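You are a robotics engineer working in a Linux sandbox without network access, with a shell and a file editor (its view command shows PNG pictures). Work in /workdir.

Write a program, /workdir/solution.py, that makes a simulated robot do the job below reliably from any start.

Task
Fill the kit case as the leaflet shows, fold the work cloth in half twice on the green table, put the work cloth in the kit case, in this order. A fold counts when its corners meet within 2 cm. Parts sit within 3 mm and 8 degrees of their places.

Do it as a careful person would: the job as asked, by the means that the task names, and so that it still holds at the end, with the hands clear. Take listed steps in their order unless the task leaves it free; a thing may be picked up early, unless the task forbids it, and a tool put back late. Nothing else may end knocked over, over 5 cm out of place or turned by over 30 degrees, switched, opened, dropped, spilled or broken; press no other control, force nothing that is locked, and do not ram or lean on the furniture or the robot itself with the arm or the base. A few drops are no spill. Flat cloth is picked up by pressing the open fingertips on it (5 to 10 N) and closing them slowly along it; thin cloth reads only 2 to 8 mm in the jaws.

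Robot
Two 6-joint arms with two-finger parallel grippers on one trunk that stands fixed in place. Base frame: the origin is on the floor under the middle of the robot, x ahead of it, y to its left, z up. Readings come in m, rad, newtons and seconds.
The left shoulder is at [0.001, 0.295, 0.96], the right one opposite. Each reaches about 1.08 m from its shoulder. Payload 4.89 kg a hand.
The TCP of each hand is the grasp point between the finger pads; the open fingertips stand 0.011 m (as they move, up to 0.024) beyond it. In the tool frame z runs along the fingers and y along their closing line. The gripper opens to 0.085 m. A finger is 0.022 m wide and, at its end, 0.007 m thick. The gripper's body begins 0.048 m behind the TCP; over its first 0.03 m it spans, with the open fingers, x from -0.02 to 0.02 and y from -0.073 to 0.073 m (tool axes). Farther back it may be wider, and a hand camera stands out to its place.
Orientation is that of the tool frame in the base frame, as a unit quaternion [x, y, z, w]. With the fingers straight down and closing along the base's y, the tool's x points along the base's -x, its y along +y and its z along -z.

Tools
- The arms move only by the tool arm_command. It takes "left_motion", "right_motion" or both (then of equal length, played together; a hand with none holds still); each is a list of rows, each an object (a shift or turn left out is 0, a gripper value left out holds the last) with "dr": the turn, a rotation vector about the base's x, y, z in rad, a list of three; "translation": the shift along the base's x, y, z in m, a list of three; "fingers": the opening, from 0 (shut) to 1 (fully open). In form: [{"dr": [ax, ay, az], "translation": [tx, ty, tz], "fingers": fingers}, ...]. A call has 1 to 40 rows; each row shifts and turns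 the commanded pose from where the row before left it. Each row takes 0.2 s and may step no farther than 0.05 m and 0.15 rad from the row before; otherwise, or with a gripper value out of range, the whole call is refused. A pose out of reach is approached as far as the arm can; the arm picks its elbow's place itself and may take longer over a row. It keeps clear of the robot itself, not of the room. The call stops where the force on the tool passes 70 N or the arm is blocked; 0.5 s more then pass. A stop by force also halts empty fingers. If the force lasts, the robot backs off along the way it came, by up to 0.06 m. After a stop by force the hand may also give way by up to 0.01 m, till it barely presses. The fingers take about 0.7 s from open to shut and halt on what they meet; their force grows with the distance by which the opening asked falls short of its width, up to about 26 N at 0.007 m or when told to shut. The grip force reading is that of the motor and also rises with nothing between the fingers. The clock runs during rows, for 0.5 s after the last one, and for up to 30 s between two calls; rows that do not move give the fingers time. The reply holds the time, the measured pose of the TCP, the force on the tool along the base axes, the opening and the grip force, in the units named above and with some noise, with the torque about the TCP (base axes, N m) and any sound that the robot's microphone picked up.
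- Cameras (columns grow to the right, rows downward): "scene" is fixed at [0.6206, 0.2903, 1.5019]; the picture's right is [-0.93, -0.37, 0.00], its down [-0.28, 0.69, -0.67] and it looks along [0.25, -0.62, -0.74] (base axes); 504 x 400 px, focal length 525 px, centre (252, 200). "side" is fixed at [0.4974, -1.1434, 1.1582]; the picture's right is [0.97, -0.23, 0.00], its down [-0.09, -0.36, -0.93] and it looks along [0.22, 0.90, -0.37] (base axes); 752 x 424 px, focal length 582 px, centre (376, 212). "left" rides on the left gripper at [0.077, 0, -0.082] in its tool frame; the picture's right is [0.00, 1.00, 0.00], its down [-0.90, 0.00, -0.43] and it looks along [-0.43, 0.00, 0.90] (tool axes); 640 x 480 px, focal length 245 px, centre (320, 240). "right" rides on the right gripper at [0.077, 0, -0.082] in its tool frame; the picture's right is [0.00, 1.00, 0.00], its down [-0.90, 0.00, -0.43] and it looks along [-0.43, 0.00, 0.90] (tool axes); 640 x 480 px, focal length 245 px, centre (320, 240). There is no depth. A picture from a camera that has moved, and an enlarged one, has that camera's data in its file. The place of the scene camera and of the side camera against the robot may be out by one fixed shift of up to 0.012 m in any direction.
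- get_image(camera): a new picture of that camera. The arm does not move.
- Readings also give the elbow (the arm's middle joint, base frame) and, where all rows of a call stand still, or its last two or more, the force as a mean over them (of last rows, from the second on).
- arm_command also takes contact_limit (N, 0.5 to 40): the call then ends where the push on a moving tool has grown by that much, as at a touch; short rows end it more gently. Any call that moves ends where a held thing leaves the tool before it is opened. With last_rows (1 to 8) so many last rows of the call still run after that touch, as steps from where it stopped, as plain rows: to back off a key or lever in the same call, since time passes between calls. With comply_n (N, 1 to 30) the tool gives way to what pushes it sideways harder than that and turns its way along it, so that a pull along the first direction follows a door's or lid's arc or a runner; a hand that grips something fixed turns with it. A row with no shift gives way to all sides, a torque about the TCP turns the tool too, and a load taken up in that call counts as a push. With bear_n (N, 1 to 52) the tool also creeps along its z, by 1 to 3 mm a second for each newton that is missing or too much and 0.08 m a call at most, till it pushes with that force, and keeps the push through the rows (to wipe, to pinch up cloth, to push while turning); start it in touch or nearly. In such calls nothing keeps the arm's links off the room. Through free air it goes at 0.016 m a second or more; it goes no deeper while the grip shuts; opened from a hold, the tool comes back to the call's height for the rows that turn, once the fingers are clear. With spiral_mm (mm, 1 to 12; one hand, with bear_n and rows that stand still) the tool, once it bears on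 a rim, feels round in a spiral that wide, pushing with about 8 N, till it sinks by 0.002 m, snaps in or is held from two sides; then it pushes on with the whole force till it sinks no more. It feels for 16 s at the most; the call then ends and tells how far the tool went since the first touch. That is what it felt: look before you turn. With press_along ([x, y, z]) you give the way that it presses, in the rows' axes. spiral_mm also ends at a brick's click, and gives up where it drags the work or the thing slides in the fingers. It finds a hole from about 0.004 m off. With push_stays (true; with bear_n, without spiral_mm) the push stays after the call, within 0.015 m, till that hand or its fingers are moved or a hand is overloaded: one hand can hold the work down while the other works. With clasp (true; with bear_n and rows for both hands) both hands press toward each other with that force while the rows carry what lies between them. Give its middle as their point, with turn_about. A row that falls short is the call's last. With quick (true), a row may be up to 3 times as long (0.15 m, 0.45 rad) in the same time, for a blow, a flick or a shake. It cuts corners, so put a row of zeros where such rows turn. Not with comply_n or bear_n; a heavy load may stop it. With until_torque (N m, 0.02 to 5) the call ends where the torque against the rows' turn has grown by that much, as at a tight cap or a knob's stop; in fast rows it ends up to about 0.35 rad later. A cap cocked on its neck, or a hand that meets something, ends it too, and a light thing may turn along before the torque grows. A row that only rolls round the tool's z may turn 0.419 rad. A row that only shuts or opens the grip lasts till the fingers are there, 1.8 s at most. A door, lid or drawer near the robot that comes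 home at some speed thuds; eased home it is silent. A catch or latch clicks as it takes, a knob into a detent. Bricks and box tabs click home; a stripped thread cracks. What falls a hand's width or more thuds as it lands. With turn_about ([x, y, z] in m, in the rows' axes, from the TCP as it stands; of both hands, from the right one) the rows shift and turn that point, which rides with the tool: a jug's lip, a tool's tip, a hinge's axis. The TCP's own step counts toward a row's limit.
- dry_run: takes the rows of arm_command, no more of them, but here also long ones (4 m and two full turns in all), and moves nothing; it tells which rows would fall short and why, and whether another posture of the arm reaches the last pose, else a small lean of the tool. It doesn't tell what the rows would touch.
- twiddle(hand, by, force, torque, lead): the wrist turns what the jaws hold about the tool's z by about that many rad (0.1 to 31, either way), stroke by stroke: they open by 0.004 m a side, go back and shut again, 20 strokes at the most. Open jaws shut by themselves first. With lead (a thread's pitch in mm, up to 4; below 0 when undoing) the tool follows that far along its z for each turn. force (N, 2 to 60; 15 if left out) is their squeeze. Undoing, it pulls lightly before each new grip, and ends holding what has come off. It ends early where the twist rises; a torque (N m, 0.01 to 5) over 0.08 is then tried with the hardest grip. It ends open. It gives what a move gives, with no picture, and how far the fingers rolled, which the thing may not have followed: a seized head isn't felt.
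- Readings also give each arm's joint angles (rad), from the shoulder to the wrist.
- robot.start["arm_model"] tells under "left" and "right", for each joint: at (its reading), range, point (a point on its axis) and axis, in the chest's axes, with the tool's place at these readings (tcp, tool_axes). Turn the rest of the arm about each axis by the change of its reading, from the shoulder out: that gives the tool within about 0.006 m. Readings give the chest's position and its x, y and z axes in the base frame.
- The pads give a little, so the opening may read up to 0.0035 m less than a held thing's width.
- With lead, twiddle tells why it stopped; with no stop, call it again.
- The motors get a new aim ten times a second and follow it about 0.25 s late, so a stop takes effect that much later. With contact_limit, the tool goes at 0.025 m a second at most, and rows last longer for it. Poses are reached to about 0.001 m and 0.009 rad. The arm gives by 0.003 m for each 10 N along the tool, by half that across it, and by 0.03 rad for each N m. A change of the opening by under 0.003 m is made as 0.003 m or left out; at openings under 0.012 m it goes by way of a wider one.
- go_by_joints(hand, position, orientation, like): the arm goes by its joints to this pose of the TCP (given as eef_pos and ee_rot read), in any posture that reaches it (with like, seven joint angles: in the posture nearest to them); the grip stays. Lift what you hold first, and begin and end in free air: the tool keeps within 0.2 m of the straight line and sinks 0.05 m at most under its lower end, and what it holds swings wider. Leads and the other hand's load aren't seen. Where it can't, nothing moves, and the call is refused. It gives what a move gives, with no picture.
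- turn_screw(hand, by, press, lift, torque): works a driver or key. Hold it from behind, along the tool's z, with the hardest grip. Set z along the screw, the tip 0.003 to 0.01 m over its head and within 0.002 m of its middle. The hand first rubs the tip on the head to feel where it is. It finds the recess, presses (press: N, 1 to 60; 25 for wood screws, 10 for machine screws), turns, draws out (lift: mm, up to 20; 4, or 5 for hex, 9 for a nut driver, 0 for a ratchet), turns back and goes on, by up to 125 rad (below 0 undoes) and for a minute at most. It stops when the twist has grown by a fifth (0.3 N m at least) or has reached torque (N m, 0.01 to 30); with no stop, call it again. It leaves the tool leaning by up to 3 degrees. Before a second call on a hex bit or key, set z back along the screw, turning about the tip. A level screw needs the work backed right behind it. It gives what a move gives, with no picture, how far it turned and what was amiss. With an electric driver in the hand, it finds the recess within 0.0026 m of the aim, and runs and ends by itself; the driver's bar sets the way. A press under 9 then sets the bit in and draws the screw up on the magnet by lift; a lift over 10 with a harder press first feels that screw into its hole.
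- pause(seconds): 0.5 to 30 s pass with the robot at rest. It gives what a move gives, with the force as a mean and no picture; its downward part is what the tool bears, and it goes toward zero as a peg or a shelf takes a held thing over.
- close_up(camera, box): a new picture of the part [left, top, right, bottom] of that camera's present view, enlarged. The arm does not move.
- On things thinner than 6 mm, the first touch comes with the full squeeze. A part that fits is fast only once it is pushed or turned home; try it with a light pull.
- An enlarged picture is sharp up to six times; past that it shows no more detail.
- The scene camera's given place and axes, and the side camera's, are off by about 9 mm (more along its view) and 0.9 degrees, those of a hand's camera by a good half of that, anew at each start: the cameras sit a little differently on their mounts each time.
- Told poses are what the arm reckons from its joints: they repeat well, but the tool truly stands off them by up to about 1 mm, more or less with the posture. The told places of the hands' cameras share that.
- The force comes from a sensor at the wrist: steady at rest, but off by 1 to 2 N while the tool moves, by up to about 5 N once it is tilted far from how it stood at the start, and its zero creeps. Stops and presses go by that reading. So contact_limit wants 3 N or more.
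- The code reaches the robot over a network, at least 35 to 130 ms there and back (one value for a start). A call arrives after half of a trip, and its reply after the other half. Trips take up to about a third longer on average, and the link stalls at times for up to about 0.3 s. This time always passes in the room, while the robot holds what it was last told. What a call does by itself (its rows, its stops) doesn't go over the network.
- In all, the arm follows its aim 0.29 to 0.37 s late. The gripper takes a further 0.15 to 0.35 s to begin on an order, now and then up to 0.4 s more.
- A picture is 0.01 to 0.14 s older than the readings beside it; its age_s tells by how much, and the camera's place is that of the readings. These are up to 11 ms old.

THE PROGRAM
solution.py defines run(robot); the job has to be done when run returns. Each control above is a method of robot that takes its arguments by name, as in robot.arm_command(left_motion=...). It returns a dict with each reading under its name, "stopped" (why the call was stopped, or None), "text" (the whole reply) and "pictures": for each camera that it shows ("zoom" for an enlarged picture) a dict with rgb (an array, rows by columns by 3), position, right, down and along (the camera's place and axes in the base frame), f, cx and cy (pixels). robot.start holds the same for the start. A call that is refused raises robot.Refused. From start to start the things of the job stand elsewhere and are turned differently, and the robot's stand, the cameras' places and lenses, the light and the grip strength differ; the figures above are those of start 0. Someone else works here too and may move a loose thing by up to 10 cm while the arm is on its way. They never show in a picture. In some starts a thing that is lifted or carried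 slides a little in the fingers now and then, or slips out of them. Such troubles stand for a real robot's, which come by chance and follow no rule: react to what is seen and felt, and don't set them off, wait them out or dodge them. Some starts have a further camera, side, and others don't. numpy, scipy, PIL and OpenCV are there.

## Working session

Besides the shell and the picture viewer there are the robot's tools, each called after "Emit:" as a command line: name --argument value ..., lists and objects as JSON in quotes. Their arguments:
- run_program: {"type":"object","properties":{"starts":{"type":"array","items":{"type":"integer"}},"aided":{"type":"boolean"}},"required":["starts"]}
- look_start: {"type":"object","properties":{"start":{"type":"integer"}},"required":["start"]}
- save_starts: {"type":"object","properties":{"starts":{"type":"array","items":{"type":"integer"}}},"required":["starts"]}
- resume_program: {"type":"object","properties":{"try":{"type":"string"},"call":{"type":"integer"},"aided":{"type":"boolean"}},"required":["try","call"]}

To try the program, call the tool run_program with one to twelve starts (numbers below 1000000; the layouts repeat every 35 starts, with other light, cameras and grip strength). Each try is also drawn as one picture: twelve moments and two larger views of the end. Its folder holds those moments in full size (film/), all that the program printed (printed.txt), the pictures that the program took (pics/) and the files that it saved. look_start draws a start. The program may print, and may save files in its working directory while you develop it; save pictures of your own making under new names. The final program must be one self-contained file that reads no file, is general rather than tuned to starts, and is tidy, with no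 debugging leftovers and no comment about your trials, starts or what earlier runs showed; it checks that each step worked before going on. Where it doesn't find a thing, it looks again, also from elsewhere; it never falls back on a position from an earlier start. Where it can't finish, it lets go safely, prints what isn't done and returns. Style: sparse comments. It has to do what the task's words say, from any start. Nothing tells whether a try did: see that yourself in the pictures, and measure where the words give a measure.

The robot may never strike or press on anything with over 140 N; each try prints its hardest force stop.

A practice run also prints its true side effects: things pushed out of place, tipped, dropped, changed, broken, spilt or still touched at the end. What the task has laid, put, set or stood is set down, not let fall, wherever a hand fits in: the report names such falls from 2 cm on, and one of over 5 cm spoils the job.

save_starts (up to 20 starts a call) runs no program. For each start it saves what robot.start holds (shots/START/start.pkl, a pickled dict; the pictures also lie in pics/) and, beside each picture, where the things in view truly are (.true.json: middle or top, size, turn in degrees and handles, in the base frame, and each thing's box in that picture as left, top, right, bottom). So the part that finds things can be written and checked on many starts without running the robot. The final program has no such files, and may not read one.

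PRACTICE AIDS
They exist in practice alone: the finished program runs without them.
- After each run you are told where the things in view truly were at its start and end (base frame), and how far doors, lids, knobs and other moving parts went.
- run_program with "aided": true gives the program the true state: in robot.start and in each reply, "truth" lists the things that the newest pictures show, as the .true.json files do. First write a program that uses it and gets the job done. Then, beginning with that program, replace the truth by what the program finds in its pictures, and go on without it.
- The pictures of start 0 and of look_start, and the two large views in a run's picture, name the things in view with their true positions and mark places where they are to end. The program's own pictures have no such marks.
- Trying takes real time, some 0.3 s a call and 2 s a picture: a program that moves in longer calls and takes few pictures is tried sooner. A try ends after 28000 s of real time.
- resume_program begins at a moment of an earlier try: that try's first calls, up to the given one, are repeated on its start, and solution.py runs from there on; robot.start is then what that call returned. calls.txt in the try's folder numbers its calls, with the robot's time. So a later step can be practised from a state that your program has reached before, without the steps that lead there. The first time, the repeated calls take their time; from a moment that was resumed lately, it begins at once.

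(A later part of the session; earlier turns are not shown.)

Emit:
run_program --starts '[0,1,2,5,6,14,18,19,22,33]' --aided true

```text
start 0: the program crashed; ended at 4 s after 3 calls; force stops 0; side effects: none; picture: runs/026_start0/film.png
truly, at the start (base frame, m): kit case middle [0.79, -0.303, 0.755], turned -85.0 degrees; amber bead tube middle [0.814, -0.135, 0.772], turned -90.0 degrees; rose kit spool middle [0.75, -0.135, 0.766], turned -90.0 degrees; mint kit spool middle [0.815, -0.069, 0.766], turned -90.0 degrees; blue bead tube middle [0.751, -0.069, 0.772], turned -90.0 degrees; clasp tin middle [0.678, -0.133, 0.759], turned -90.0 degrees; needle case middle [0.872, -0.135, 0.77], turned -90.0 degrees; glue stick middle [0.873, -0.069, 0.775], turned -90.0 degrees; wax block middle [0.679, -0.066, 0.76], turned 0.0 degrees; work cloth middle [0.831, -0.6, 0.741], its own corners [[0.685, -0.477, 0.741], [0.706, -0.736, 0.741], [0.968, -0.719, 0.741], [0.947, -0.46, 0.741]], 100% lying open; green table top [0.9, -0.145, 0.74], turned -90.0 degrees; kit case top [0.854, -0.297, 0.746], turned -85.0 degrees; teal t-shirt middle [0.757, 0.217, 0.762], its own corners (two of the hem, then the upper outer ends) [[0.706, 0.21, 0.745], [0.725, 0.219, 0.742], [0.795, 0.16, 0.741], [0.673, 0.295, 0.741]], the middle of its top edge [0.805, 0.261, 0.742], 23% lying open; goods tray middle [0.769, -0.102, 0.746], turned -90.0 degrees
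truly, at the end (base frame, m): kit case middle [0.79, -0.303, 0.755], turned -85.0 degrees; amber bead tube middle [0.814, -0.135, 0.772], turned -90.0 degrees; rose kit spool middle [0.75, -0.135, 0.766], turned -90.0 degrees; mint kit spool middle [0.815, -0.069, 0.766], turned -90.0 degrees; blue bead tube middle [0.751, -0.069, 0.772], turned -90.0 degrees; clasp tin middle [0.678, -0.133, 0.759], turned -90.0 degrees; needle case middle [0.872, -0.135, 0.77], turned -90.0 degrees; glue stick middle [0.873, -0.069, 0.775], turned -90.0 degrees; wax block middle [0.679, -0.066, 0.76], turned 0.0 degrees; work cloth middle [0.831, -0.6, 0.741], its own corners [[0.685, -0.477, 0.741], [0.706, -0.736, 0.741], [0.968, -0.719, 0.741], [0.947, -0.46, 0.741]], 100% lying open; green table top [0.9, -0.145, 0.74], turned -90.0 degrees; kit case top [0.854, -0.297, 0.746], turned -85.0 degrees; goods tray middle [0.769, -0.102, 0.746], turned -90.0 degrees; teal t-shirt middle [0.757, 0.217, 0.762], its own corners (two of the hem, then the upper outer ends) [[0.706, 0.21, 0.745], [0.725, 0.219, 0.742], [0.795, 0.16, 0.741], [0.673, 0.295, 0.741]], the middle of its top edge [0.805, 0.261, 0.742], 23% lying open
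Traceback (most recent call last):
  File "solution.py", line 148, in run
    a.move(left=pose((0.45,0.3),1.05),right=pose((0.70,-0.27),1.05),jaws=JAW); a.rest(); shot('survey')
                                                                                         ~~~~^^^^^^^^^^
  File "solution.py", line 147, in shot
    T.update(truth(r)); log.append(dict(tag=tag,pic=p,tcp=r['right_eef_pos'],rot=r['right_ee_rot'],truth=truth(r),width=r['right_width']))
                                                          ~^^^^^^^^^^^^^^^^^
KeyError: 'right_eef_pos'

start 1: the program crashed; ended at 3 s after 3 calls; force stops 0; side effects: none; picture: runs/026_start1/film.png
truly, at the start (base frame, m): kit case middle [0.78, -0.268, 0.755], turned -96.0 degrees; amber bead tube middle [0.797, -0.079, 0.772], turned -85.0 degrees; rose kit spool middle [0.733, -0.084, 0.766], turned -85.0 degrees; mint kit spool middle [0.791, -0.013, 0.766], turned -85.0 degrees; blue bead tube middle [0.728, -0.018, 0.772], turned -85.0 degrees; clasp tin middle [0.661, -0.089, 0.759], turned -85.0 degrees; needle case middle [0.855, -0.074, 0.77], turned -85.0 degrees; glue stick middle [0.849, -0.008, 0.775], turned -85.0 degrees; wax block middle [0.656, -0.022, 0.76], turned 5.0 degrees; work cloth middle [0.752, -0.542, 0.741], its own corners [[0.64, -0.387, 0.741], [0.598, -0.644, 0.741], [0.857, -0.69, 0.741], [0.898, -0.433, 0.741]], 100% lying open; green table top [0.9, -0.095, 0.74], turned -90.0 degrees; kit case top [0.844, -0.275, 0.746], turned -96.0 degrees; goods tray middle [0.748, -0.05, 0.746], turned -85.0 degrees; teal t-shirt middle [0.757, 0.267, 0.762], its own corners (two of the hem, then the upper outer ends) [[0.706, 0.26, 0.745], [0.725, 0.269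, 0.742], [0.795, 0.21, 0.741], [0.673, 0.345, 0.741]], the middle of its top edge [0.805, 0.311, 0.742], 23% lying open
truly, at the end (base frame, m): kit case middle [0.78, -0.268, 0.755], turned -96.0 degrees; amber bead tube middle [0.797, -0.079, 0.772], turned -85.0 degrees; rose kit spool middle [0.733, -0.084, 0.766], turned -85.0 degrees; mint kit spool middle [0.791, -0.013, 0.766], turned -85.0 degrees; blue bead tube middle [0.728, -0.018, 0.772], turned -85.0 degrees; clasp tin middle [0.661, -0.089, 0.759], turned -85.0 degrees; needle case middle [0.855, -0.074, 0.77], turned -85.0 degrees; glue stick middle [0.849, -0.008, 0.775], turned -85.0 degrees; wax block middle [0.656, -0.022, 0.76], turned 5.0 degrees; work cloth middle [0.752, -0.542, 0.741], its own corners [[0.64, -0.387, 0.741], [0.598, -0.644, 0.741], [0.857, -0.69, 0.741], [0.898, -0.433, 0.741]], 100% lying open; green table top [0.9, -0.095, 0.74], turned -90.0 degrees; kit case top [0.844, -0.275, 0.746], turned -96.0 degrees; goods tray middle [0.748, -0.05, 0.746], turned -85.0 degrees; teal t-shirt middle [0.757, 0.267, 0.762], its own corners (two of the hem, then the upper outer ends) [[0.706, 0.26, 0.745], [0.725, 0.269, 0.742], [0.795, 0.21, 0.741], [0.673, 0.345, 0.741]], the middle of its top edge [0.805, 0.311, 0.742], 23% lying open
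Traceback (most recent call last):
  File "solution.py", line 148, in run
    a.move(left=pose((0.45,0.3),1.05),right=pose((0.70,-0.27),1.05),jaws=JAW); a.rest(); shot('survey')
                                                                                         ~~~~^^^^^^^^^^
  File "solution.py", line 147, in shot
    T.update(truth(r)); log.append(dict(tag=tag,pic=p,tcp=r['right_eef_pos'],rot=r['right_ee_rot'],truth=truth(r),width=r['right_width']))
                                                          ~^^^^^^^^^^^^^^^^^
KeyError: 'right_eef_pos'

start 2: the program crashed; ended at 4 s after 3 calls; force stops 0; side effects: none; picture: runs/026_start2/film.png
truly, at the start (base frame, m): kit case middle [0.787, -0.156, 0.755], turned -85.0 degrees; amber bead tube middle [0.833, 0.022, 0.772], turned -89.0 degrees; rose kit spool middle [0.769, 0.02, 0.766], turned -89.0 degrees; mint kit spool middle [0.831, 0.088, 0.766], turned -89.0 degrees; blue bead tube middle [0.767, 0.086, 0.772], turned -89.0 degrees; clasp tin middle [0.697, 0.019, 0.759], turned -89.0 degrees; needle case middle [0.891, 0.023, 0.77], turned -89.0 degrees; glue stick middle [0.889, 0.089, 0.775], turned -89.0 degrees; wax block middle [0.695, 0.086, 0.76], turned 1.0 degrees; work cloth middle [0.732, -0.448, 0.741], its own corners [[0.61, -0.301, 0.741], [0.586, -0.56, 0.741], [0.847, -0.588, 0.741], [0.872, -0.329, 0.741]], 100% lying open; green table top [0.9, 0.005, 0.74], turned -90.0 degrees; kit case top [0.851, -0.15, 0.746], turned -85.0 degrees; goods tray middle [0.786, 0.053, 0.746], turned -89.0 degrees; calculator middle [0.45, -0.73, 0.81], turned 174.0 degrees; teal t-shirt middle [0.757, 0.367, 0.762], its own corners (two of the hem, then the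 upper outer ends) [[0.706, 0.36, 0.745], [0.725, 0.369, 0.742], [0.795, 0.31, 0.741], [0.673, 0.445, 0.741]], the middle of its top edge [0.805, 0.411, 0.742], 23% lying open
truly, at the end (base frame, m): kit case middle [0.787, -0.156, 0.755], turned -85.0 degrees; amber bead tube middle [0.833, 0.022, 0.772], turned -89.0 degrees; rose kit spool middle [0.769, 0.02, 0.766], turned -89.0 degrees; mint kit spool middle [0.831, 0.088, 0.766], turned -89.0 degrees; blue bead tube middle [0.767, 0.086, 0.772], turned -89.0 degrees; clasp tin middle [0.697, 0.019, 0.759], turned -89.0 degrees; needle case middle [0.891, 0.023, 0.77], turned -89.0 degrees; glue stick middle [0.889, 0.089, 0.775], turned -89.0 degrees; wax block middle [0.695, 0.086, 0.76], turned 1.0 degrees; work cloth middle [0.732, -0.448, 0.741], its own corners [[0.61, -0.301, 0.741], [0.586, -0.56, 0.741], [0.847, -0.588, 0.741], [0.872, -0.329, 0.741]], 100% lying open; green table top [0.9, 0.005, 0.74], turned -90.0 degrees; kit case top [0.851, -0.15, 0.746], turned -85.0 degrees; teal t-shirt middle [0.757, 0.367, 0.762], its own corners (two of the hem, then the upper outer ends) [[0.706, 0.36, 0.745], [0.725, 0.369, 0.742], [0.795, 0.31, 0.741], [0.673, 0.445, 0.741]], the middle of its top edge [0.805, 0.411, 0.742], 23% lying open
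Traceback (most recent call last):
  File "solution.py", line 148, in run
    a.move(left=pose((0.45,0.3),1.05),right=pose((0.70,-0.27),1.05),jaws=JAW); a.rest(); shot('survey')
                                                                                         ~~~~^^^^^^^^^^
  File "solution.py", line 147, in shot
    T.update(truth(r)); log.append(dict(tag=tag,pic=p,tcp=r['right_eef_pos'],rot=r['right_ee_rot'],truth=truth(r),width=r['right_width']))
                                                          ~^^^^^^^^^^^^^^^^^
KeyError: 'right_eef_pos'

start 5: the program crashed; ended at 3 s after 3 calls; force stops 0; side effects: none; picture: runs/026_start5/film.png
truly, at the start (base frame, m): kit case middle [0.75, -0.205, 0.755], turned -95.0 degrees; amber bead tube middle [0.787, -0.031, 0.772], turned -91.0 degrees; rose kit spool middle [0.723, -0.029, 0.766], turned -91.0 degrees; mint kit spool middle [0.788, 0.035, 0.766], turned -91.0 degrees; blue bead tube middle [0.724, 0.037, 0.772], turned -91.0 degrees; clasp tin middle [0.651, -0.027, 0.759], turned -91.0 degrees; needle case middle [0.845, -0.031, 0.77], turned -91.0 degrees; glue stick middle [0.846, 0.035, 0.775], turned -91.0 degrees; wax block middle [0.652, 0.04, 0.76], turned -1.0 degrees; work cloth middle [0.825, -0.493, 0.741], its own corners [[0.713, -0.338, 0.741], [0.672, -0.595, 0.741], [0.93, -0.64, 0.741], [0.972, -0.384, 0.741]], 100% lying open; green table top [0.9, -0.045, 0.74], turned -90.0 degrees; kit case top [0.814, -0.211, 0.746], turned -95.0 degrees; goods tray middle [0.742, 0.003, 0.746], turned -91.0 degrees; teal t-shirt middle [0.757, 0.317, 0.762], its own corners (two of the hem, then the upper outer ends) [[0.706, 0.31, 0.745], [0.725, 0.319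, 0.742], [0.795, 0.26, 0.741], [0.673, 0.395, 0.741]], the middle of its top edge [0.805, 0.361, 0.742], 23% lying open
truly, at the end (base frame, m): kit case middle [0.75, -0.205, 0.755], turned -95.0 degrees; amber bead tube middle [0.787, -0.031, 0.772], turned -91.0 degrees; rose kit spool middle [0.723, -0.029, 0.766], turned -91.0 degrees; mint kit spool middle [0.788, 0.035, 0.766], turned -91.0 degrees; blue bead tube middle [0.724, 0.037, 0.772], turned -91.0 degrees; clasp tin middle [0.651, -0.027, 0.759], turned -91.0 degrees; needle case middle [0.845, -0.031, 0.77], turned -91.0 degrees; glue stick middle [0.846, 0.035, 0.775], turned -91.0 degrees; wax block middle [0.652, 0.04, 0.76], turned -1.0 degrees; work cloth middle [0.825, -0.493, 0.741], its own corners [[0.713, -0.338, 0.741], [0.672, -0.595, 0.741], [0.93, -0.64, 0.741], [0.972, -0.384, 0.741]], 100% lying open; green table top [0.9, -0.045, 0.74], turned -90.0 degrees; kit case top [0.814, -0.211, 0.746], turned -95.0 degrees; goods tray middle [0.742, 0.003, 0.746], turned -91.0 degrees; teal t-shirt middle [0.757, 0.317, 0.762], its own corners (two of the hem, then the upper outer ends) [[0.706, 0.31, 0.745], [0.725, 0.319, 0.742], [0.795, 0.26, 0.741], [0.673, 0.395, 0.741]], the middle of its top edge [0.805, 0.361, 0.742], 23% lying open
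Traceback (most recent call last):
  File "solution.py", line 148, in run
    a.move(left=pose((0.45,0.3),1.05),right=pose((0.70,-0.27),1.05),jaws=JAW); a.rest(); shot('survey')
                                                                                         ~~~~^^^^^^^^^^
  File "solution.py", line 147, in shot
    T.update(truth(r)); log.append(dict(tag=tag,pic=p,tcp=r['right_eef_pos'],rot=r['right_ee_rot'],truth=truth(r),width=r['right_width']))
                                                          ~^^^^^^^^^^^^^^^^^
KeyError: 'right_eef_pos'

start 6: the program crashed; ended at 4 s after 3 calls; force stops 0; side effects: none; picture: runs/026_start6/film.png
truly, at the start (base frame, m): kit case middle [0.791, -0.212, 0.755], turned -98.0 degrees; amber bead tube middle [0.816, -0.031, 0.772], turned -91.0 degrees; rose kit spool middle [0.752, -0.03, 0.766], turned -91.0 degrees; mint kit spool middle [0.817, 0.035, 0.766], turned -91.0 degrees; blue bead tube middle [0.753, 0.036, 0.772], turned -91.0 degrees; clasp tin middle [0.68, -0.027, 0.759], turned -91.0 degrees; needle case middle [0.874, -0.032, 0.77], turned -91.0 degrees; glue stick middle [0.875, 0.034, 0.775], turned -91.0 degrees; wax block middle [0.681, 0.04, 0.76], turned -1.0 degrees; work cloth middle [0.766, -0.481, 0.741], its own corners [[0.633, -0.345, 0.741], [0.629, -0.605, 0.741], [0.892, -0.613, 0.741], [0.896, -0.352, 0.741]], 100% lying open; green table top [0.9, -0.045, 0.74], turned -90.0 degrees; kit case top [0.854, -0.221, 0.746], turned -98.0 degrees; goods tray middle [0.77, 0.003, 0.746], turned -91.0 degrees; teal t-shirt middle [0.757, 0.317, 0.762], its own corners (two of the hem, then the upper outer ends) [[0.706, 0.31, 0.745], [0.725, 0.319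, 0.742], [0.795, 0.26, 0.741], [0.673, 0.395, 0.741]], the middle of its top edge [0.805, 0.361, 0.742], 23% lying open; calculator middle [0.45, -0.78, 0.81], turned 174.0 degrees
truly, at the end (base frame, m): kit case middle [0.791, -0.212, 0.755], turned -98.0 degrees; amber bead tube middle [0.816, -0.031, 0.772], turned -91.0 degrees; rose kit spool middle [0.752, -0.03, 0.766], turned -91.0 degrees; mint kit spool middle [0.817, 0.035, 0.766], turned -91.0 degrees; blue bead tube middle [0.753, 0.036, 0.772], turned -91.0 degrees; clasp tin middle [0.68, -0.027, 0.759], turned -91.0 degrees; needle case middle [0.874, -0.032, 0.77], turned -91.0 degrees; glue stick middle [0.875, 0.034, 0.775], turned -91.0 degrees; wax block middle [0.681, 0.04, 0.76], turned -1.0 degrees; work cloth middle [0.766, -0.481, 0.741], its own corners [[0.633, -0.345, 0.741], [0.629, -0.605, 0.741], [0.892, -0.613, 0.741], [0.896, -0.352, 0.741]], 100% lying open; green table top [0.9, -0.045, 0.74], turned -90.0 degrees; kit case top [0.854, -0.221, 0.746], turned -98.0 degrees; goods tray middle [0.77, 0.003, 0.746], turned -91.0 degrees; teal t-shirt middle [0.757, 0.317, 0.762], its own corners (two of the hem, then the upper outer ends) [[0.706, 0.31, 0.745], [0.725, 0.319, 0.742], [0.795, 0.26, 0.741], [0.673, 0.395, 0.741]], the middle of its top edge [0.805, 0.361, 0.742], 23% lying open
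Traceback (most recent call last):
  File "solution.py", line 148, in run
    a.move(left=pose((0.45,0.3),1.05),right=pose((0.70,-0.27),1.05),jaws=JAW); a.rest(); shot('survey')
                                                                                         ~~~~^^^^^^^^^^
  File "solution.py", line 147, in shot
    T.update(truth(r)); log.append(dict(tag=tag,pic=p,tcp=r['right_eef_pos'],rot=r['right_ee_rot'],truth=truth(r),width=r['right_width']))
                                                          ~^^^^^^^^^^^^^^^^^
KeyError: 'right_eef_pos'

start 14: the program crashed; ended at 3 s after 3 calls; force stops 0; side effects: none; picture: runs/026_start14/film.png
truly, at the start (base frame, m): kit case middle [0.842, -0.213, 0.755], turned -95.0 degrees; amber bead tube middle [0.866, -0.032, 0.772], turned -88.0 degrees; rose kit spool middle [0.802, -0.035, 0.766], turned -88.0 degrees; mint kit spool middle [0.863, 0.034, 0.766], turned -88.0 degrees; blue bead tube middle [0.799, 0.031, 0.772], turned -88.0 degrees; clasp tin middle [0.73, -0.037, 0.759], turned -88.0 degrees; needle case middle [0.924, -0.03, 0.77], turned -88.0 degrees; glue stick middle [0.921, 0.036, 0.775], turned -88.0 degrees; wax block middle [0.727, 0.03, 0.76], turned 2.0 degrees; work cloth middle [0.789, -0.461, 0.741], its own corners [[0.654, -0.326, 0.741], [0.653, -0.586, 0.741], [0.916, -0.591, 0.741], [0.917, -0.331, 0.741]], 100% lying open; green table top [0.95, -0.045, 0.74], turned -90.0 degrees; kit case top [0.905, -0.218, 0.746], turned -95.0 degrees; goods tray middle [0.819, -0.001, 0.746], turned -88.0 degrees; teal t-shirt middle [0.808, 0.317, 0.762], its own corners (two of the hem, then the upper outer ends) [[0.756, 0.31, 0.745], [0.775, 0.318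, 0.742], [0.845, 0.259, 0.741], [0.723, 0.395, 0.741]], the middle of its top edge [0.855, 0.361, 0.742], 23% lying open
truly, at the end (base frame, m): kit case middle [0.842, -0.213, 0.755], turned -95.0 degrees; amber bead tube middle [0.866, -0.032, 0.772], turned -88.0 degrees; rose kit spool middle [0.802, -0.035, 0.766], turned -88.0 degrees; mint kit spool middle [0.863, 0.034, 0.766], turned -88.0 degrees; blue bead tube middle [0.799, 0.031, 0.772], turned -88.0 degrees; clasp tin middle [0.73, -0.037, 0.759], turned -88.0 degrees; needle case middle [0.924, -0.03, 0.77], turned -88.0 degrees; glue stick middle [0.921, 0.036, 0.775], turned -88.0 degrees; wax block middle [0.727, 0.03, 0.76], turned 2.0 degrees; work cloth middle [0.789, -0.461, 0.741], its own corners [[0.654, -0.326, 0.741], [0.653, -0.586, 0.741], [0.916, -0.591, 0.741], [0.917, -0.331, 0.741]], 100% lying open; green table top [0.95, -0.045, 0.74], turned -90.0 degrees; kit case top [0.905, -0.218, 0.746], turned -95.0 degrees; goods tray middle [0.819, -0.001, 0.746], turned -88.0 degrees
Traceback (most recent call last):
  File "solution.py", line 148, in run
    a.move(left=pose((0.45,0.3),1.05),right=pose((0.70,-0.27),1.05),jaws=JAW); a.rest(); shot('survey')
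                                                                                         ~~~~^^^^^^^^^^
  File "solution.py", line 147, in shot
    T.update(truth(r)); log.append(dict(tag=tag,pic=p,tcp=r['right_eef_pos'],rot=r['right_ee_rot'],truth=truth(r),width=r['right_width']))
                                                          ~^^^^^^^^^^^^^^^^^
KeyError: 'right_eef_pos'

start 18: the program crashed; ended at 4 s after 3 calls; force stops 0; side effects: none; picture: runs/026_start18/film.png
truly, at the start (base frame, m): kit case middle [0.832, -0.191, 0.755], turned -88.0 degrees; amber bead tube middle [0.851, -0.033, 0.772], turned -90.0 degrees; rose kit spool middle [0.787, -0.033, 0.766], turned -90.0 degrees; mint kit spool middle [0.851, 0.033, 0.766], turned -90.0 degrees; blue bead tube middle [0.787, 0.033, 0.772], turned -90.0 degrees; clasp tin middle [0.715, -0.032, 0.759], turned -90.0 degrees; needle case middle [0.909, -0.033, 0.77], turned -90.0 degrees; glue stick middle [0.909, 0.033, 0.775], turned -90.0 degrees; wax block middle [0.715, 0.035, 0.76], turned 0.0 degrees; work cloth middle [0.865, -0.46, 0.741], its own corners [[0.724, -0.331, 0.741], [0.734, -0.591, 0.741], [0.997, -0.585, 0.741], [0.986, -0.325, 0.741]], 100% lying open; green table top [0.95, -0.045, 0.74], turned -90.0 degrees; kit case top [0.896, -0.189, 0.746], turned -88.0 degrees; goods tray middle [0.805, 0.0, 0.746], turned -90.0 degrees; teal t-shirt middle [0.807, 0.317, 0.762], its own corners (two of the hem, then the upper outer ends) [[0.756, 0.31, 0.745], [0.775, 0.319, 0.742], [0.845, 0.26, 0.741], [0.723, 0.395, 0.741]], the middle of its top edge [0.855, 0.361, 0.742], 23% lying open
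truly, at the end (base frame, m): kit case middle [0.832, -0.191, 0.755], turned -88.0 degrees; amber bead tube middle [0.851, -0.033, 0.772], turned -90.0 degrees; rose kit spool middle [0.787, -0.033, 0.766], turned -90.0 degrees; mint kit spool middle [0.851, 0.033, 0.766], turned -90.0 degrees; blue bead tube middle [0.787, 0.033, 0.772], turned -90.0 degrees; clasp tin middle [0.715, -0.032, 0.759], turned -90.0 degrees; needle case middle [0.909, -0.033, 0.77], turned -90.0 degrees; glue stick middle [0.909, 0.033, 0.775], turned -90.0 degrees; wax block middle [0.715, 0.035, 0.76], turned 0.0 degrees; work cloth middle [0.865, -0.46, 0.741], its own corners [[0.724, -0.331, 0.741], [0.734, -0.591, 0.741], [0.997, -0.585, 0.741], [0.986, -0.325, 0.741]], 100% lying open; green table top [0.95, -0.045, 0.74], turned -90.0 degrees; kit case top [0.896, -0.189, 0.746], turned -88.0 degrees; goods tray middle [0.805, 0.0, 0.746], turned -90.0 degrees
Traceback (most recent call last):
  File "solution.py", line 148, in run
    a.move(left=pose((0.45,0.3),1.05),right=pose((0.70,-0.27),1.05),jaws=JAW); a.rest(); shot('survey')
                                                                                         ~~~~^^^^^^^^^^
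  File "solution.py", line 147, in shot
    T.update(truth(r)); log.append(dict(tag=tag,pic=p,tcp=r['right_eef_pos'],rot=r['right_ee_rot'],truth=truth(r),width=r['right_width']))
                                                          ~^^^^^^^^^^^^^^^^^
KeyError: 'right_eef_pos'

start 19: the program crashed; ended at 4 s after 3 calls; force stops 0; side effects: none; picture: runs/026_start19/film.png
truly, at the start (base frame, m): kit case middle [0.753, -0.299, 0.755], turned -93.0 degrees; amber bead tube middle [0.801, -0.133, 0.772], turned -90.0 degrees; rose kit spool middle [0.737, -0.133, 0.766], turned -90.0 degrees; mint kit spool middle [0.801, -0.067, 0.766], turned -90.0 degrees; blue bead tube middle [0.737, -0.067, 0.772], turned -90.0 degrees; clasp tin middle [0.665, -0.132, 0.759], turned -90.0 degrees; needle case middle [0.859, -0.133, 0.77], turned -90.0 degrees; glue stick middle [0.859, -0.067, 0.775], turned -90.0 degrees; wax block middle [0.665, -0.065, 0.76], turned 0.0 degrees; work cloth middle [0.829, -0.583, 0.741], its own corners [[0.673, -0.474, 0.741], [0.718, -0.73, 0.741], [0.977, -0.688, 0.741], [0.932, -0.432, 0.741]], 100% lying open; green table top [0.9, -0.145, 0.74], turned -90.0 degrees; kit case top [0.817, -0.302, 0.746], turned -93.0 degrees; teal t-shirt middle [0.757, 0.217, 0.762], its own corners (two of the hem, then the upper outer ends) [[0.706, 0.21, 0.745], [0.725, 0.218, 0.742], [0.795, 0.159, 0.741], [0.673, 0.295, 0.741]], the middle of its top edge [0.805, 0.261, 0.742], 23% lying open; goods tray middle [0.755, -0.1, 0.746], turned -90.0 degrees
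truly, at the end (base frame, m): kit case middle [0.753, -0.299, 0.755], turned -93.0 degrees; amber bead tube middle [0.801, -0.133, 0.772], turned -90.0 degrees; rose kit spool middle [0.737, -0.133, 0.766], turned -90.0 degrees; mint kit spool middle [0.801, -0.067, 0.766], turned -90.0 degrees; blue bead tube middle [0.737, -0.067, 0.772], turned -90.0 degrees; clasp tin middle [0.665, -0.132, 0.759], turned -90.0 degrees; needle case middle [0.859, -0.133, 0.77], turned -90.0 degrees; glue stick middle [0.859, -0.067, 0.775], turned -90.0 degrees; wax block middle [0.665, -0.065, 0.76], turned 0.0 degrees; work cloth middle [0.829, -0.583, 0.741], its own corners [[0.673, -0.474, 0.741], [0.718, -0.73, 0.741], [0.977, -0.688, 0.741], [0.932, -0.432, 0.741]], 100% lying open; green table top [0.9, -0.145, 0.74], turned -90.0 degrees; kit case top [0.817, -0.302, 0.746], turned -93.0 degrees; goods tray middle [0.755, -0.1, 0.746], turned -90.0 degrees; kit leaflet middle [1.062, -0.202, 0.873], turned -92.0 degrees; teal t-shirt middle [0.757, 0.217, 0.762], its own corners (two of the hem, then the upper outer ends) [[0.706, 0.21, 0.745], [0.725, 0.218, 0.742], [0.795, 0.159, 0.741], [0.673, 0.295, 0.741]], the middle of its top edge [0.805, 0.261, 0.742], 23% lying open
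Traceback (most recent call last):
  File "solution.py", line 148, in run
    a.move(left=pose((0.45,0.3),1.05),right=pose((0.70,-0.27),1.05),jaws=JAW); a.rest(); shot('survey')
                                                                                         ~~~~^^^^^^^^^^
  File "solution.py", line 147, in shot
    T.update(truth(r)); log.append(dict(tag=tag,pic=p,tcp=r['right_eef_pos'],rot=r['right_ee_rot'],truth=truth(r),width=r['right_width']))
                                                          ~^^^^^^^^^^^^^^^^^
KeyError: 'right_eef_pos'

start 22: the program crashed; ended at 4 s after 3 calls; force stops 0; side effects: none; picture: runs/026_start22/film.png
truly, at the start (base frame, m): kit case middle [0.765, -0.159, 0.755], turned -87.0 degrees; amber bead tube middle [0.819, 0.011, 0.772], turned -96.0 degrees; rose kit spool middle [0.755, 0.017, 0.766], turned -96.0 degrees; mint kit spool middle [0.826, 0.076, 0.766], turned -96.0 degrees; blue bead tube middle [0.762, 0.083, 0.772], turned -96.0 degrees; clasp tin middle [0.684, 0.025, 0.759], turned -96.0 degrees; needle case middle [0.877, 0.005, 0.77], turned -96.0 degrees; glue stick middle [0.883, 0.07, 0.775], turned -96.0 degrees; wax block middle [0.691, 0.092, 0.76], turned -6.0 degrees; work cloth middle [0.714, -0.411, 0.741], its own corners [[0.575, -0.28, 0.741], [0.583, -0.54, 0.741], [0.845, -0.536, 0.741], [0.838, -0.276, 0.741]], 100% lying open; green table top [0.9, 0.005, 0.74], turned -90.0 degrees; kit case top [0.829, -0.156, 0.746], turned -87.0 degrees; goods tray middle [0.777, 0.048, 0.746], turned -96.0 degrees; teal t-shirt middle [0.758, 0.367, 0.762], its own corners (two of the hem, then the upper outer ends) [[0.706, 0.36, 0.745], [0.725, 0.368,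 0.742], [0.795, 0.309, 0.741], [0.673, 0.445, 0.741]], the middle of its top edge [0.805, 0.411, 0.742], 23% lying open
truly, at the end (base frame, m): kit case middle [0.765, -0.159, 0.755], turned -87.0 degrees; amber bead tube middle [0.819, 0.011, 0.772], turned -96.0 degrees; rose kit spool middle [0.755, 0.017, 0.766], turned -96.0 degrees; mint kit spool middle [0.826, 0.076, 0.766], turned -96.0 degrees; blue bead tube middle [0.762, 0.083, 0.772], turned -96.0 degrees; clasp tin middle [0.684, 0.025, 0.759], turned -96.0 degrees; needle case middle [0.877, 0.005, 0.77], turned -96.0 degrees; glue stick middle [0.883, 0.07, 0.775], turned -96.0 degrees; wax block middle [0.691, 0.092, 0.76], turned -6.0 degrees; work cloth middle [0.714, -0.411, 0.741], its own corners [[0.575, -0.28, 0.741], [0.583, -0.54, 0.741], [0.845, -0.536, 0.741], [0.838, -0.276, 0.741]], 100% lying open; green table top [0.9, 0.005, 0.74], turned -90.0 degrees; kit case top [0.829, -0.156, 0.746], turned -87.0 degrees; teal t-shirt middle [0.758, 0.367, 0.762], its own corners (two of the hem, then the upper outer ends) [[0.706, 0.36, 0.745], [0.725, 0.368, 0.742], [0.795, 0.309, 0.741], [0.673, 0.445, 0.741]], the middle of its top edge [0.805, 0.411, 0.742], 23% lying open
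Traceback (most recent call last):
  File "solution.py", line 148, in run
    a.move(left=pose((0.45,0.3),1.05),right=pose((0.70,-0.27),1.05),jaws=JAW); a.rest(); shot('survey')
                                                                                         ~~~~^^^^^^^^^^
  File "solution.py", line 147, in shot
    T.update(truth(r)); log.append(dict(tag=tag,pic=p,tcp=r['right_eef_pos'],rot=r['right_ee_rot'],truth=truth(r),width=r['right_width']))
                                                          ~^^^^^^^^^^^^^^^^^
KeyError: 'right_eef_pos'

start 33: the program crashed; ended at 5 s after 3 calls; force stops 0; side effects: none; picture: runs/026_start33/film.png
truly, at the start (base frame, m): kit case middle [0.81, -0.209, 0.755], turned -99.0 degrees; amber bead tube middle [0.851, -0.033, 0.772], turned -90.0 degrees; rose kit spool middle [0.787, -0.033, 0.766], turned -90.0 degrees; mint kit spool middle [0.851, 0.033, 0.766], turned -90.0 degrees; blue bead tube middle [0.787, 0.033, 0.772], turned -90.0 degrees; clasp tin middle [0.715, -0.032, 0.759], turned -90.0 degrees; needle case middle [0.909, -0.033, 0.77], turned -90.0 degrees; glue stick middle [0.909, 0.033, 0.775], turned -90.0 degrees; wax block middle [0.715, 0.035, 0.76], turned 0.0 degrees; work cloth middle [0.777, -0.484, 0.741], its own corners [[0.654, -0.338, 0.741], [0.632, -0.597, 0.741], [0.893, -0.623, 0.741], [0.915, -0.364, 0.741]], 100% lying open; green table top [0.95, -0.045, 0.74], turned -90.0 degrees; kit case top [0.873, -0.219, 0.746], turned -99.0 degrees; goods tray middle [0.805, 0.0, 0.746], turned -90.0 degrees
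truly, at the end (base frame, m): kit case middle [0.81, -0.209, 0.755], turned -99.0 degrees; amber bead tube middle [0.851, -0.033, 0.772], turned -90.0 degrees; rose kit spool middle [0.787, -0.033, 0.766], turned -90.0 degrees; mint kit spool middle [0.851, 0.033, 0.766], turned -90.0 degrees; blue bead tube middle [0.787, 0.033, 0.772], turned -90.0 degrees; clasp tin middle [0.715, -0.032, 0.759], turned -90.0 degrees; needle case middle [0.909, -0.033, 0.77], turned -90.0 degrees; glue stick middle [0.909, 0.033, 0.775], turned -90.0 degrees; wax block middle [0.715, 0.035, 0.76], turned 0.0 degrees; work cloth middle [0.777, -0.484, 0.741], its own corners [[0.654, -0.338, 0.741], [0.632, -0.597, 0.741], [0.893, -0.623, 0.741], [0.915, -0.364, 0.741]], 100% lying open; green table top [0.95, -0.045, 0.74], turned -90.0 degrees; kit case top [0.873, -0.219, 0.746], turned -99.0 degrees; goods tray middle [0.805, 0.0, 0.746], turned -90.0 degrees
Traceback (most recent call last):
  File "solution.py", line 148, in run
    a.move(left=pose((0.45,0.3),1.05),right=pose((0.70,-0.27),1.05),jaws=JAW); a.rest(); shot('survey')
                                                                                         ~~~~^^^^^^^^^^
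  File "solution.py", line 147, in shot
    T.update(truth(r)); log.append(dict(tag=tag,pic=p,tcp=r['right_eef_pos'],rot=r['right_ee_rot'],truth=truth(r),width=r['right_width']))
                                                          ~^^^^^^^^^^^^^^^^^
KeyError: 'right_eef_pos'
```

```bash
cd /workdir && ls && cat src/a_core.py && cat src/x_collect.py
```

```text
all.txt
base.py
cl.py
f0.py
ids.py
lib0.py
m2.py
mont.py
old
pics
rect.py
runs
shots
solution.py
src
start0
v
"""Fill the bracelet kit case, fold the work cloth twice and lay it in the case."""
import cv2
import numpy as np
from scipy import ndimage
from scipy.optimize import least_squares
from scipy.spatial.transform import Rotation

DEG = np.pi / 180
DOWN = Rotation.from_quat([0, 1, 0, 0])
UP = np.array([0.0, 0.0, 1.0])
TIP = 0.024
JAW = 0.085


class Trouble(Exception):
    """A step did not work."""


def unit(v):
    return np.asarray(v, float) / np.linalg.norm(v)


def wrap(angle, period=2 * np.pi):
    return (angle + period / 2) % period - period / 2


def turn(angle):
    c, s = np.cos(angle), np.sin(angle)
    return np.array([[c, -s], [s, c]])


def heading(angle):
    return np.array([np.cos(angle), np.sin(angle)])


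def pose(xy, z, yaw=0.0, roll=0.0, tilt=0.0):
    """Place of the shut fingertips; tilt is about the closing line, roll is across it."""
    return np.array([xy[0], xy[1], z, yaw, roll, tilt], float)


def attitude(p):
    return Rotation.from_euler("ZXY", [p[3], p[4], -p[5]]) * DOWN


def raised(p, dz):
    return p + [0, 0, dz, 0, 0, 0]


def stretch(hand, p):
    """Distance that upper arm and forearm have to span for this pose."""
    side = 1 if hand == "left" else -1
    z = attitude(p).apply(UP)
    d = p[:3] - 0.266 * z - [0.06, 0.42 * side, 0.96]
    azimuth = np.arctan2(d[1], d[0]) + side * np.arcsin(0.134 / np.hypot(d[0], d[1]))
    normal = np.array([-np.sin(azimuth), np.cos(azimuth), 0])
    d = d - 0.1 * unit(np.cross(z, normal))
    return np.linalg.norm(d - normal * (d @ normal))


class Arms:
    """Moves both arms through poses and keeps the newest readings."""

    def __init__(self, robot):
        self.robot = robot
        self.state = robot.start

    def frame(self, hand="right"):
        return np.array(self.state[hand + "_eef_pos"]), Rotation.from_quat(self.state[hand + "_ee_rot"])

    def at(self, hand="right"):
        tcp, rot = self.frame(hand)
        yaw, roll, pitch = (rot * DOWN.inv()).as_euler("ZXY")
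        return np.array([*(tcp + rot.apply(UP * TIP)), yaw, roll, -pitch])

    def width(self, hand="right"):
        return self.state[hand + "_width"]

    def force(self, hand="right"):
        return np.array(self.state[hand + "_contact_force"])

    def play(self, rows, **options):
        """Sends rows for one or both hands; returns why the motion was stopped, if it was."""
        for i in range(0, len(next(iter(rows.values()))), 40):
            motion = {hand + "_motion": r[i:i + 40] for hand, r in rows.items()}
            self.state = self.robot.arm_command(**motion, **options)
            if self.state["stopped"]:
                return self.state["stopped"]
        return None

    def plan(self, paths, step=0.04, swing=0.12):
        now = {hand: self.at(hand) for hand in paths}
        rows = {hand: [] for hand in paths}
        for goals in zip(*paths.values()):
            spans = [goal - now[hand] for hand, goal in zip(paths, goals)]
            count = int(np.ceil(max(max(np.linalg.norm(s[:3]) / step, np.abs(s[3:]).sum() / swing) for s in spans)))
            count = max(count, 1)
            for hand, goal in zip(paths, goals):
                way = np.linspace(now[hand], goal, count + 1)
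                rots = [attitude(p) for p in way]
                tcps = [p[:3] - r.apply(UP * TIP) for p, r in zip(way, rots)]
                rows[hand] += [{"translation": (tcps[i + 1] - tcps[i]).tolist(),
                                "dr": (rots[i + 1] * rots[i].inv()).as_rotvec().tolist()} for i in range(count)]
                now[hand] = goal
        return rows

    def move(self, right=None, left=None, step=0.04, swing=0.12, jaws=None, slack=0.012, **options):
        """Goes through the poses; unless a stop ends the move, the hands have to arrive."""
        paths = {hand: np.atleast_2d(p) for hand, p in (("right", right), ("left", left)) if p is not None}
        rows = self.plan(paths, step, swing)
        if jaws is not None:
            for r in rows.values():
                r[0]["fingers"] = min(1.0, jaws / JAW)
        stop = self.play(rows, **options)
        if stop:
            return stop
        for hand, path in paths.items():
            if self.miss(hand, path[-1]) > slack:
                self.play(self.plan({hand: path[-1:]}, step, swing), **options)
            if self.miss(hand, path[-1]) > slack:
                raise Trouble(f"the {hand} arm did not reach {np.round(path[-1][:3], 3)}")
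        return None

    def miss(self, hand, goal):
        error = self.at(hand) - goal
        return max(np.linalg.norm(error[:3]), 0.15 * np.abs(error[3:]).max())

    def rest(self, rows=2):
        return self.play({"right": [{"translation": [0, 0, 0]}] * rows})

    def grip(self, widths, hands=("right",), **options):
        rows = [{"fingers": float(np.clip(w / JAW, 0, 1))} for w in widths]
        return self.play({hand: rows for hand in hands}, **options)
import pickle
def truth(r):
    t=r['truth']; t=t['things'] if isinstance(t,dict) else t
    return {x['name']+('_top' if 'top' in x else ''):x for x in t}
def run(robot):
    a=Arms(robot); log=[]; T=truth(robot.start)
    def shot(tag,X=None,half=None):
        if X is None: r=robot.get_image(camera='right'); p=r['pictures']['right']
        else:
            tcp,rot=a.frame(); m=rot.inv()
            c=tcp+rot.apply([0.077,0,-0.082]); d=np.asarray(X)-c
            al=rot.apply([-0.43,0,0.9]); z=d@al; u=320+245*(d@rot.apply([0,1,0]))/z; v=240+245*(d@rot.apply([-0.9,0,-0.43]))/z
            w=min(half*245/z,320); h=w*0.75; u=np.clip(u,w,640-w); v=np.clip(v,h,480-h)
            r=robot.close_up(camera='right',box=[int(u-w),int(v-h),int(u+w),int(v+h)]); p=r['pictures']['zoom']
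        T.update(truth(r)); log.append(dict(tag=tag,pic=p,tcp=r['right_eef_pos'],rot=r['right_ee_rot'],truth=truth(r),width=r['right_width']))
    a.move(left=pose((0.45,0.3),1.05),right=pose((0.70,-0.27),1.05),jaws=JAW); a.rest(); shot('survey')
    k=T['kit case']; ky=(k['yaw']+90)*DEG; F=np.array(k['centre'][:2])+turn(ky)@[-0.09,0]; F3=[*F,0.76]
    for i,(yaw,z,roll,tilt,off) in enumerate([(-60,0.87,0,0,(0,0)),(0,0.95,0,20,(0,0)),(60,0.84,0,0,(0.02,0.02)),(120,0.88,0,-15,(0,0))]):
        a.move(pose(F+off,z,yaw*DEG,roll*DEG,tilt*DEG)); a.rest(); shot('cal%d'%i,F3,0.14)
    tr=np.array(T['goods tray']['centre'])
    a.move(pose(tr[:2]+[0.02,-0.01],0.90,0,0,10*DEG)); a.rest(); shot('tray',tr,0.2)
    for n in ['mint kit spool','rose kit spool','blue bead tube','amber bead tube','wax block','clasp tin','glue stick','needle case']:
        c=np.array(T[n]['centre']); yaw=0 if n=='wax block' else 60*DEG
        for tilt in np.arange(0,36,3)*DEG:
            p=pose(c[:2],0.84,yaw,0,tilt)
            if max(stretch('right',p),stretch('right',raised(p,-0.08)))<0.795: break
        a.move(p); a.rest(); shot(n,c,0.07)
    c=np.array(T['work cloth']['centre'])
    a.move([pose((0.75,-0.2),0.95),pose(c[:2]+[0.02,0],0.95)]); a.rest(); shot('cloth',c,0.3)
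    pickle.dump(dict(log=log,T=T),open('log.pkl','wb'))
```

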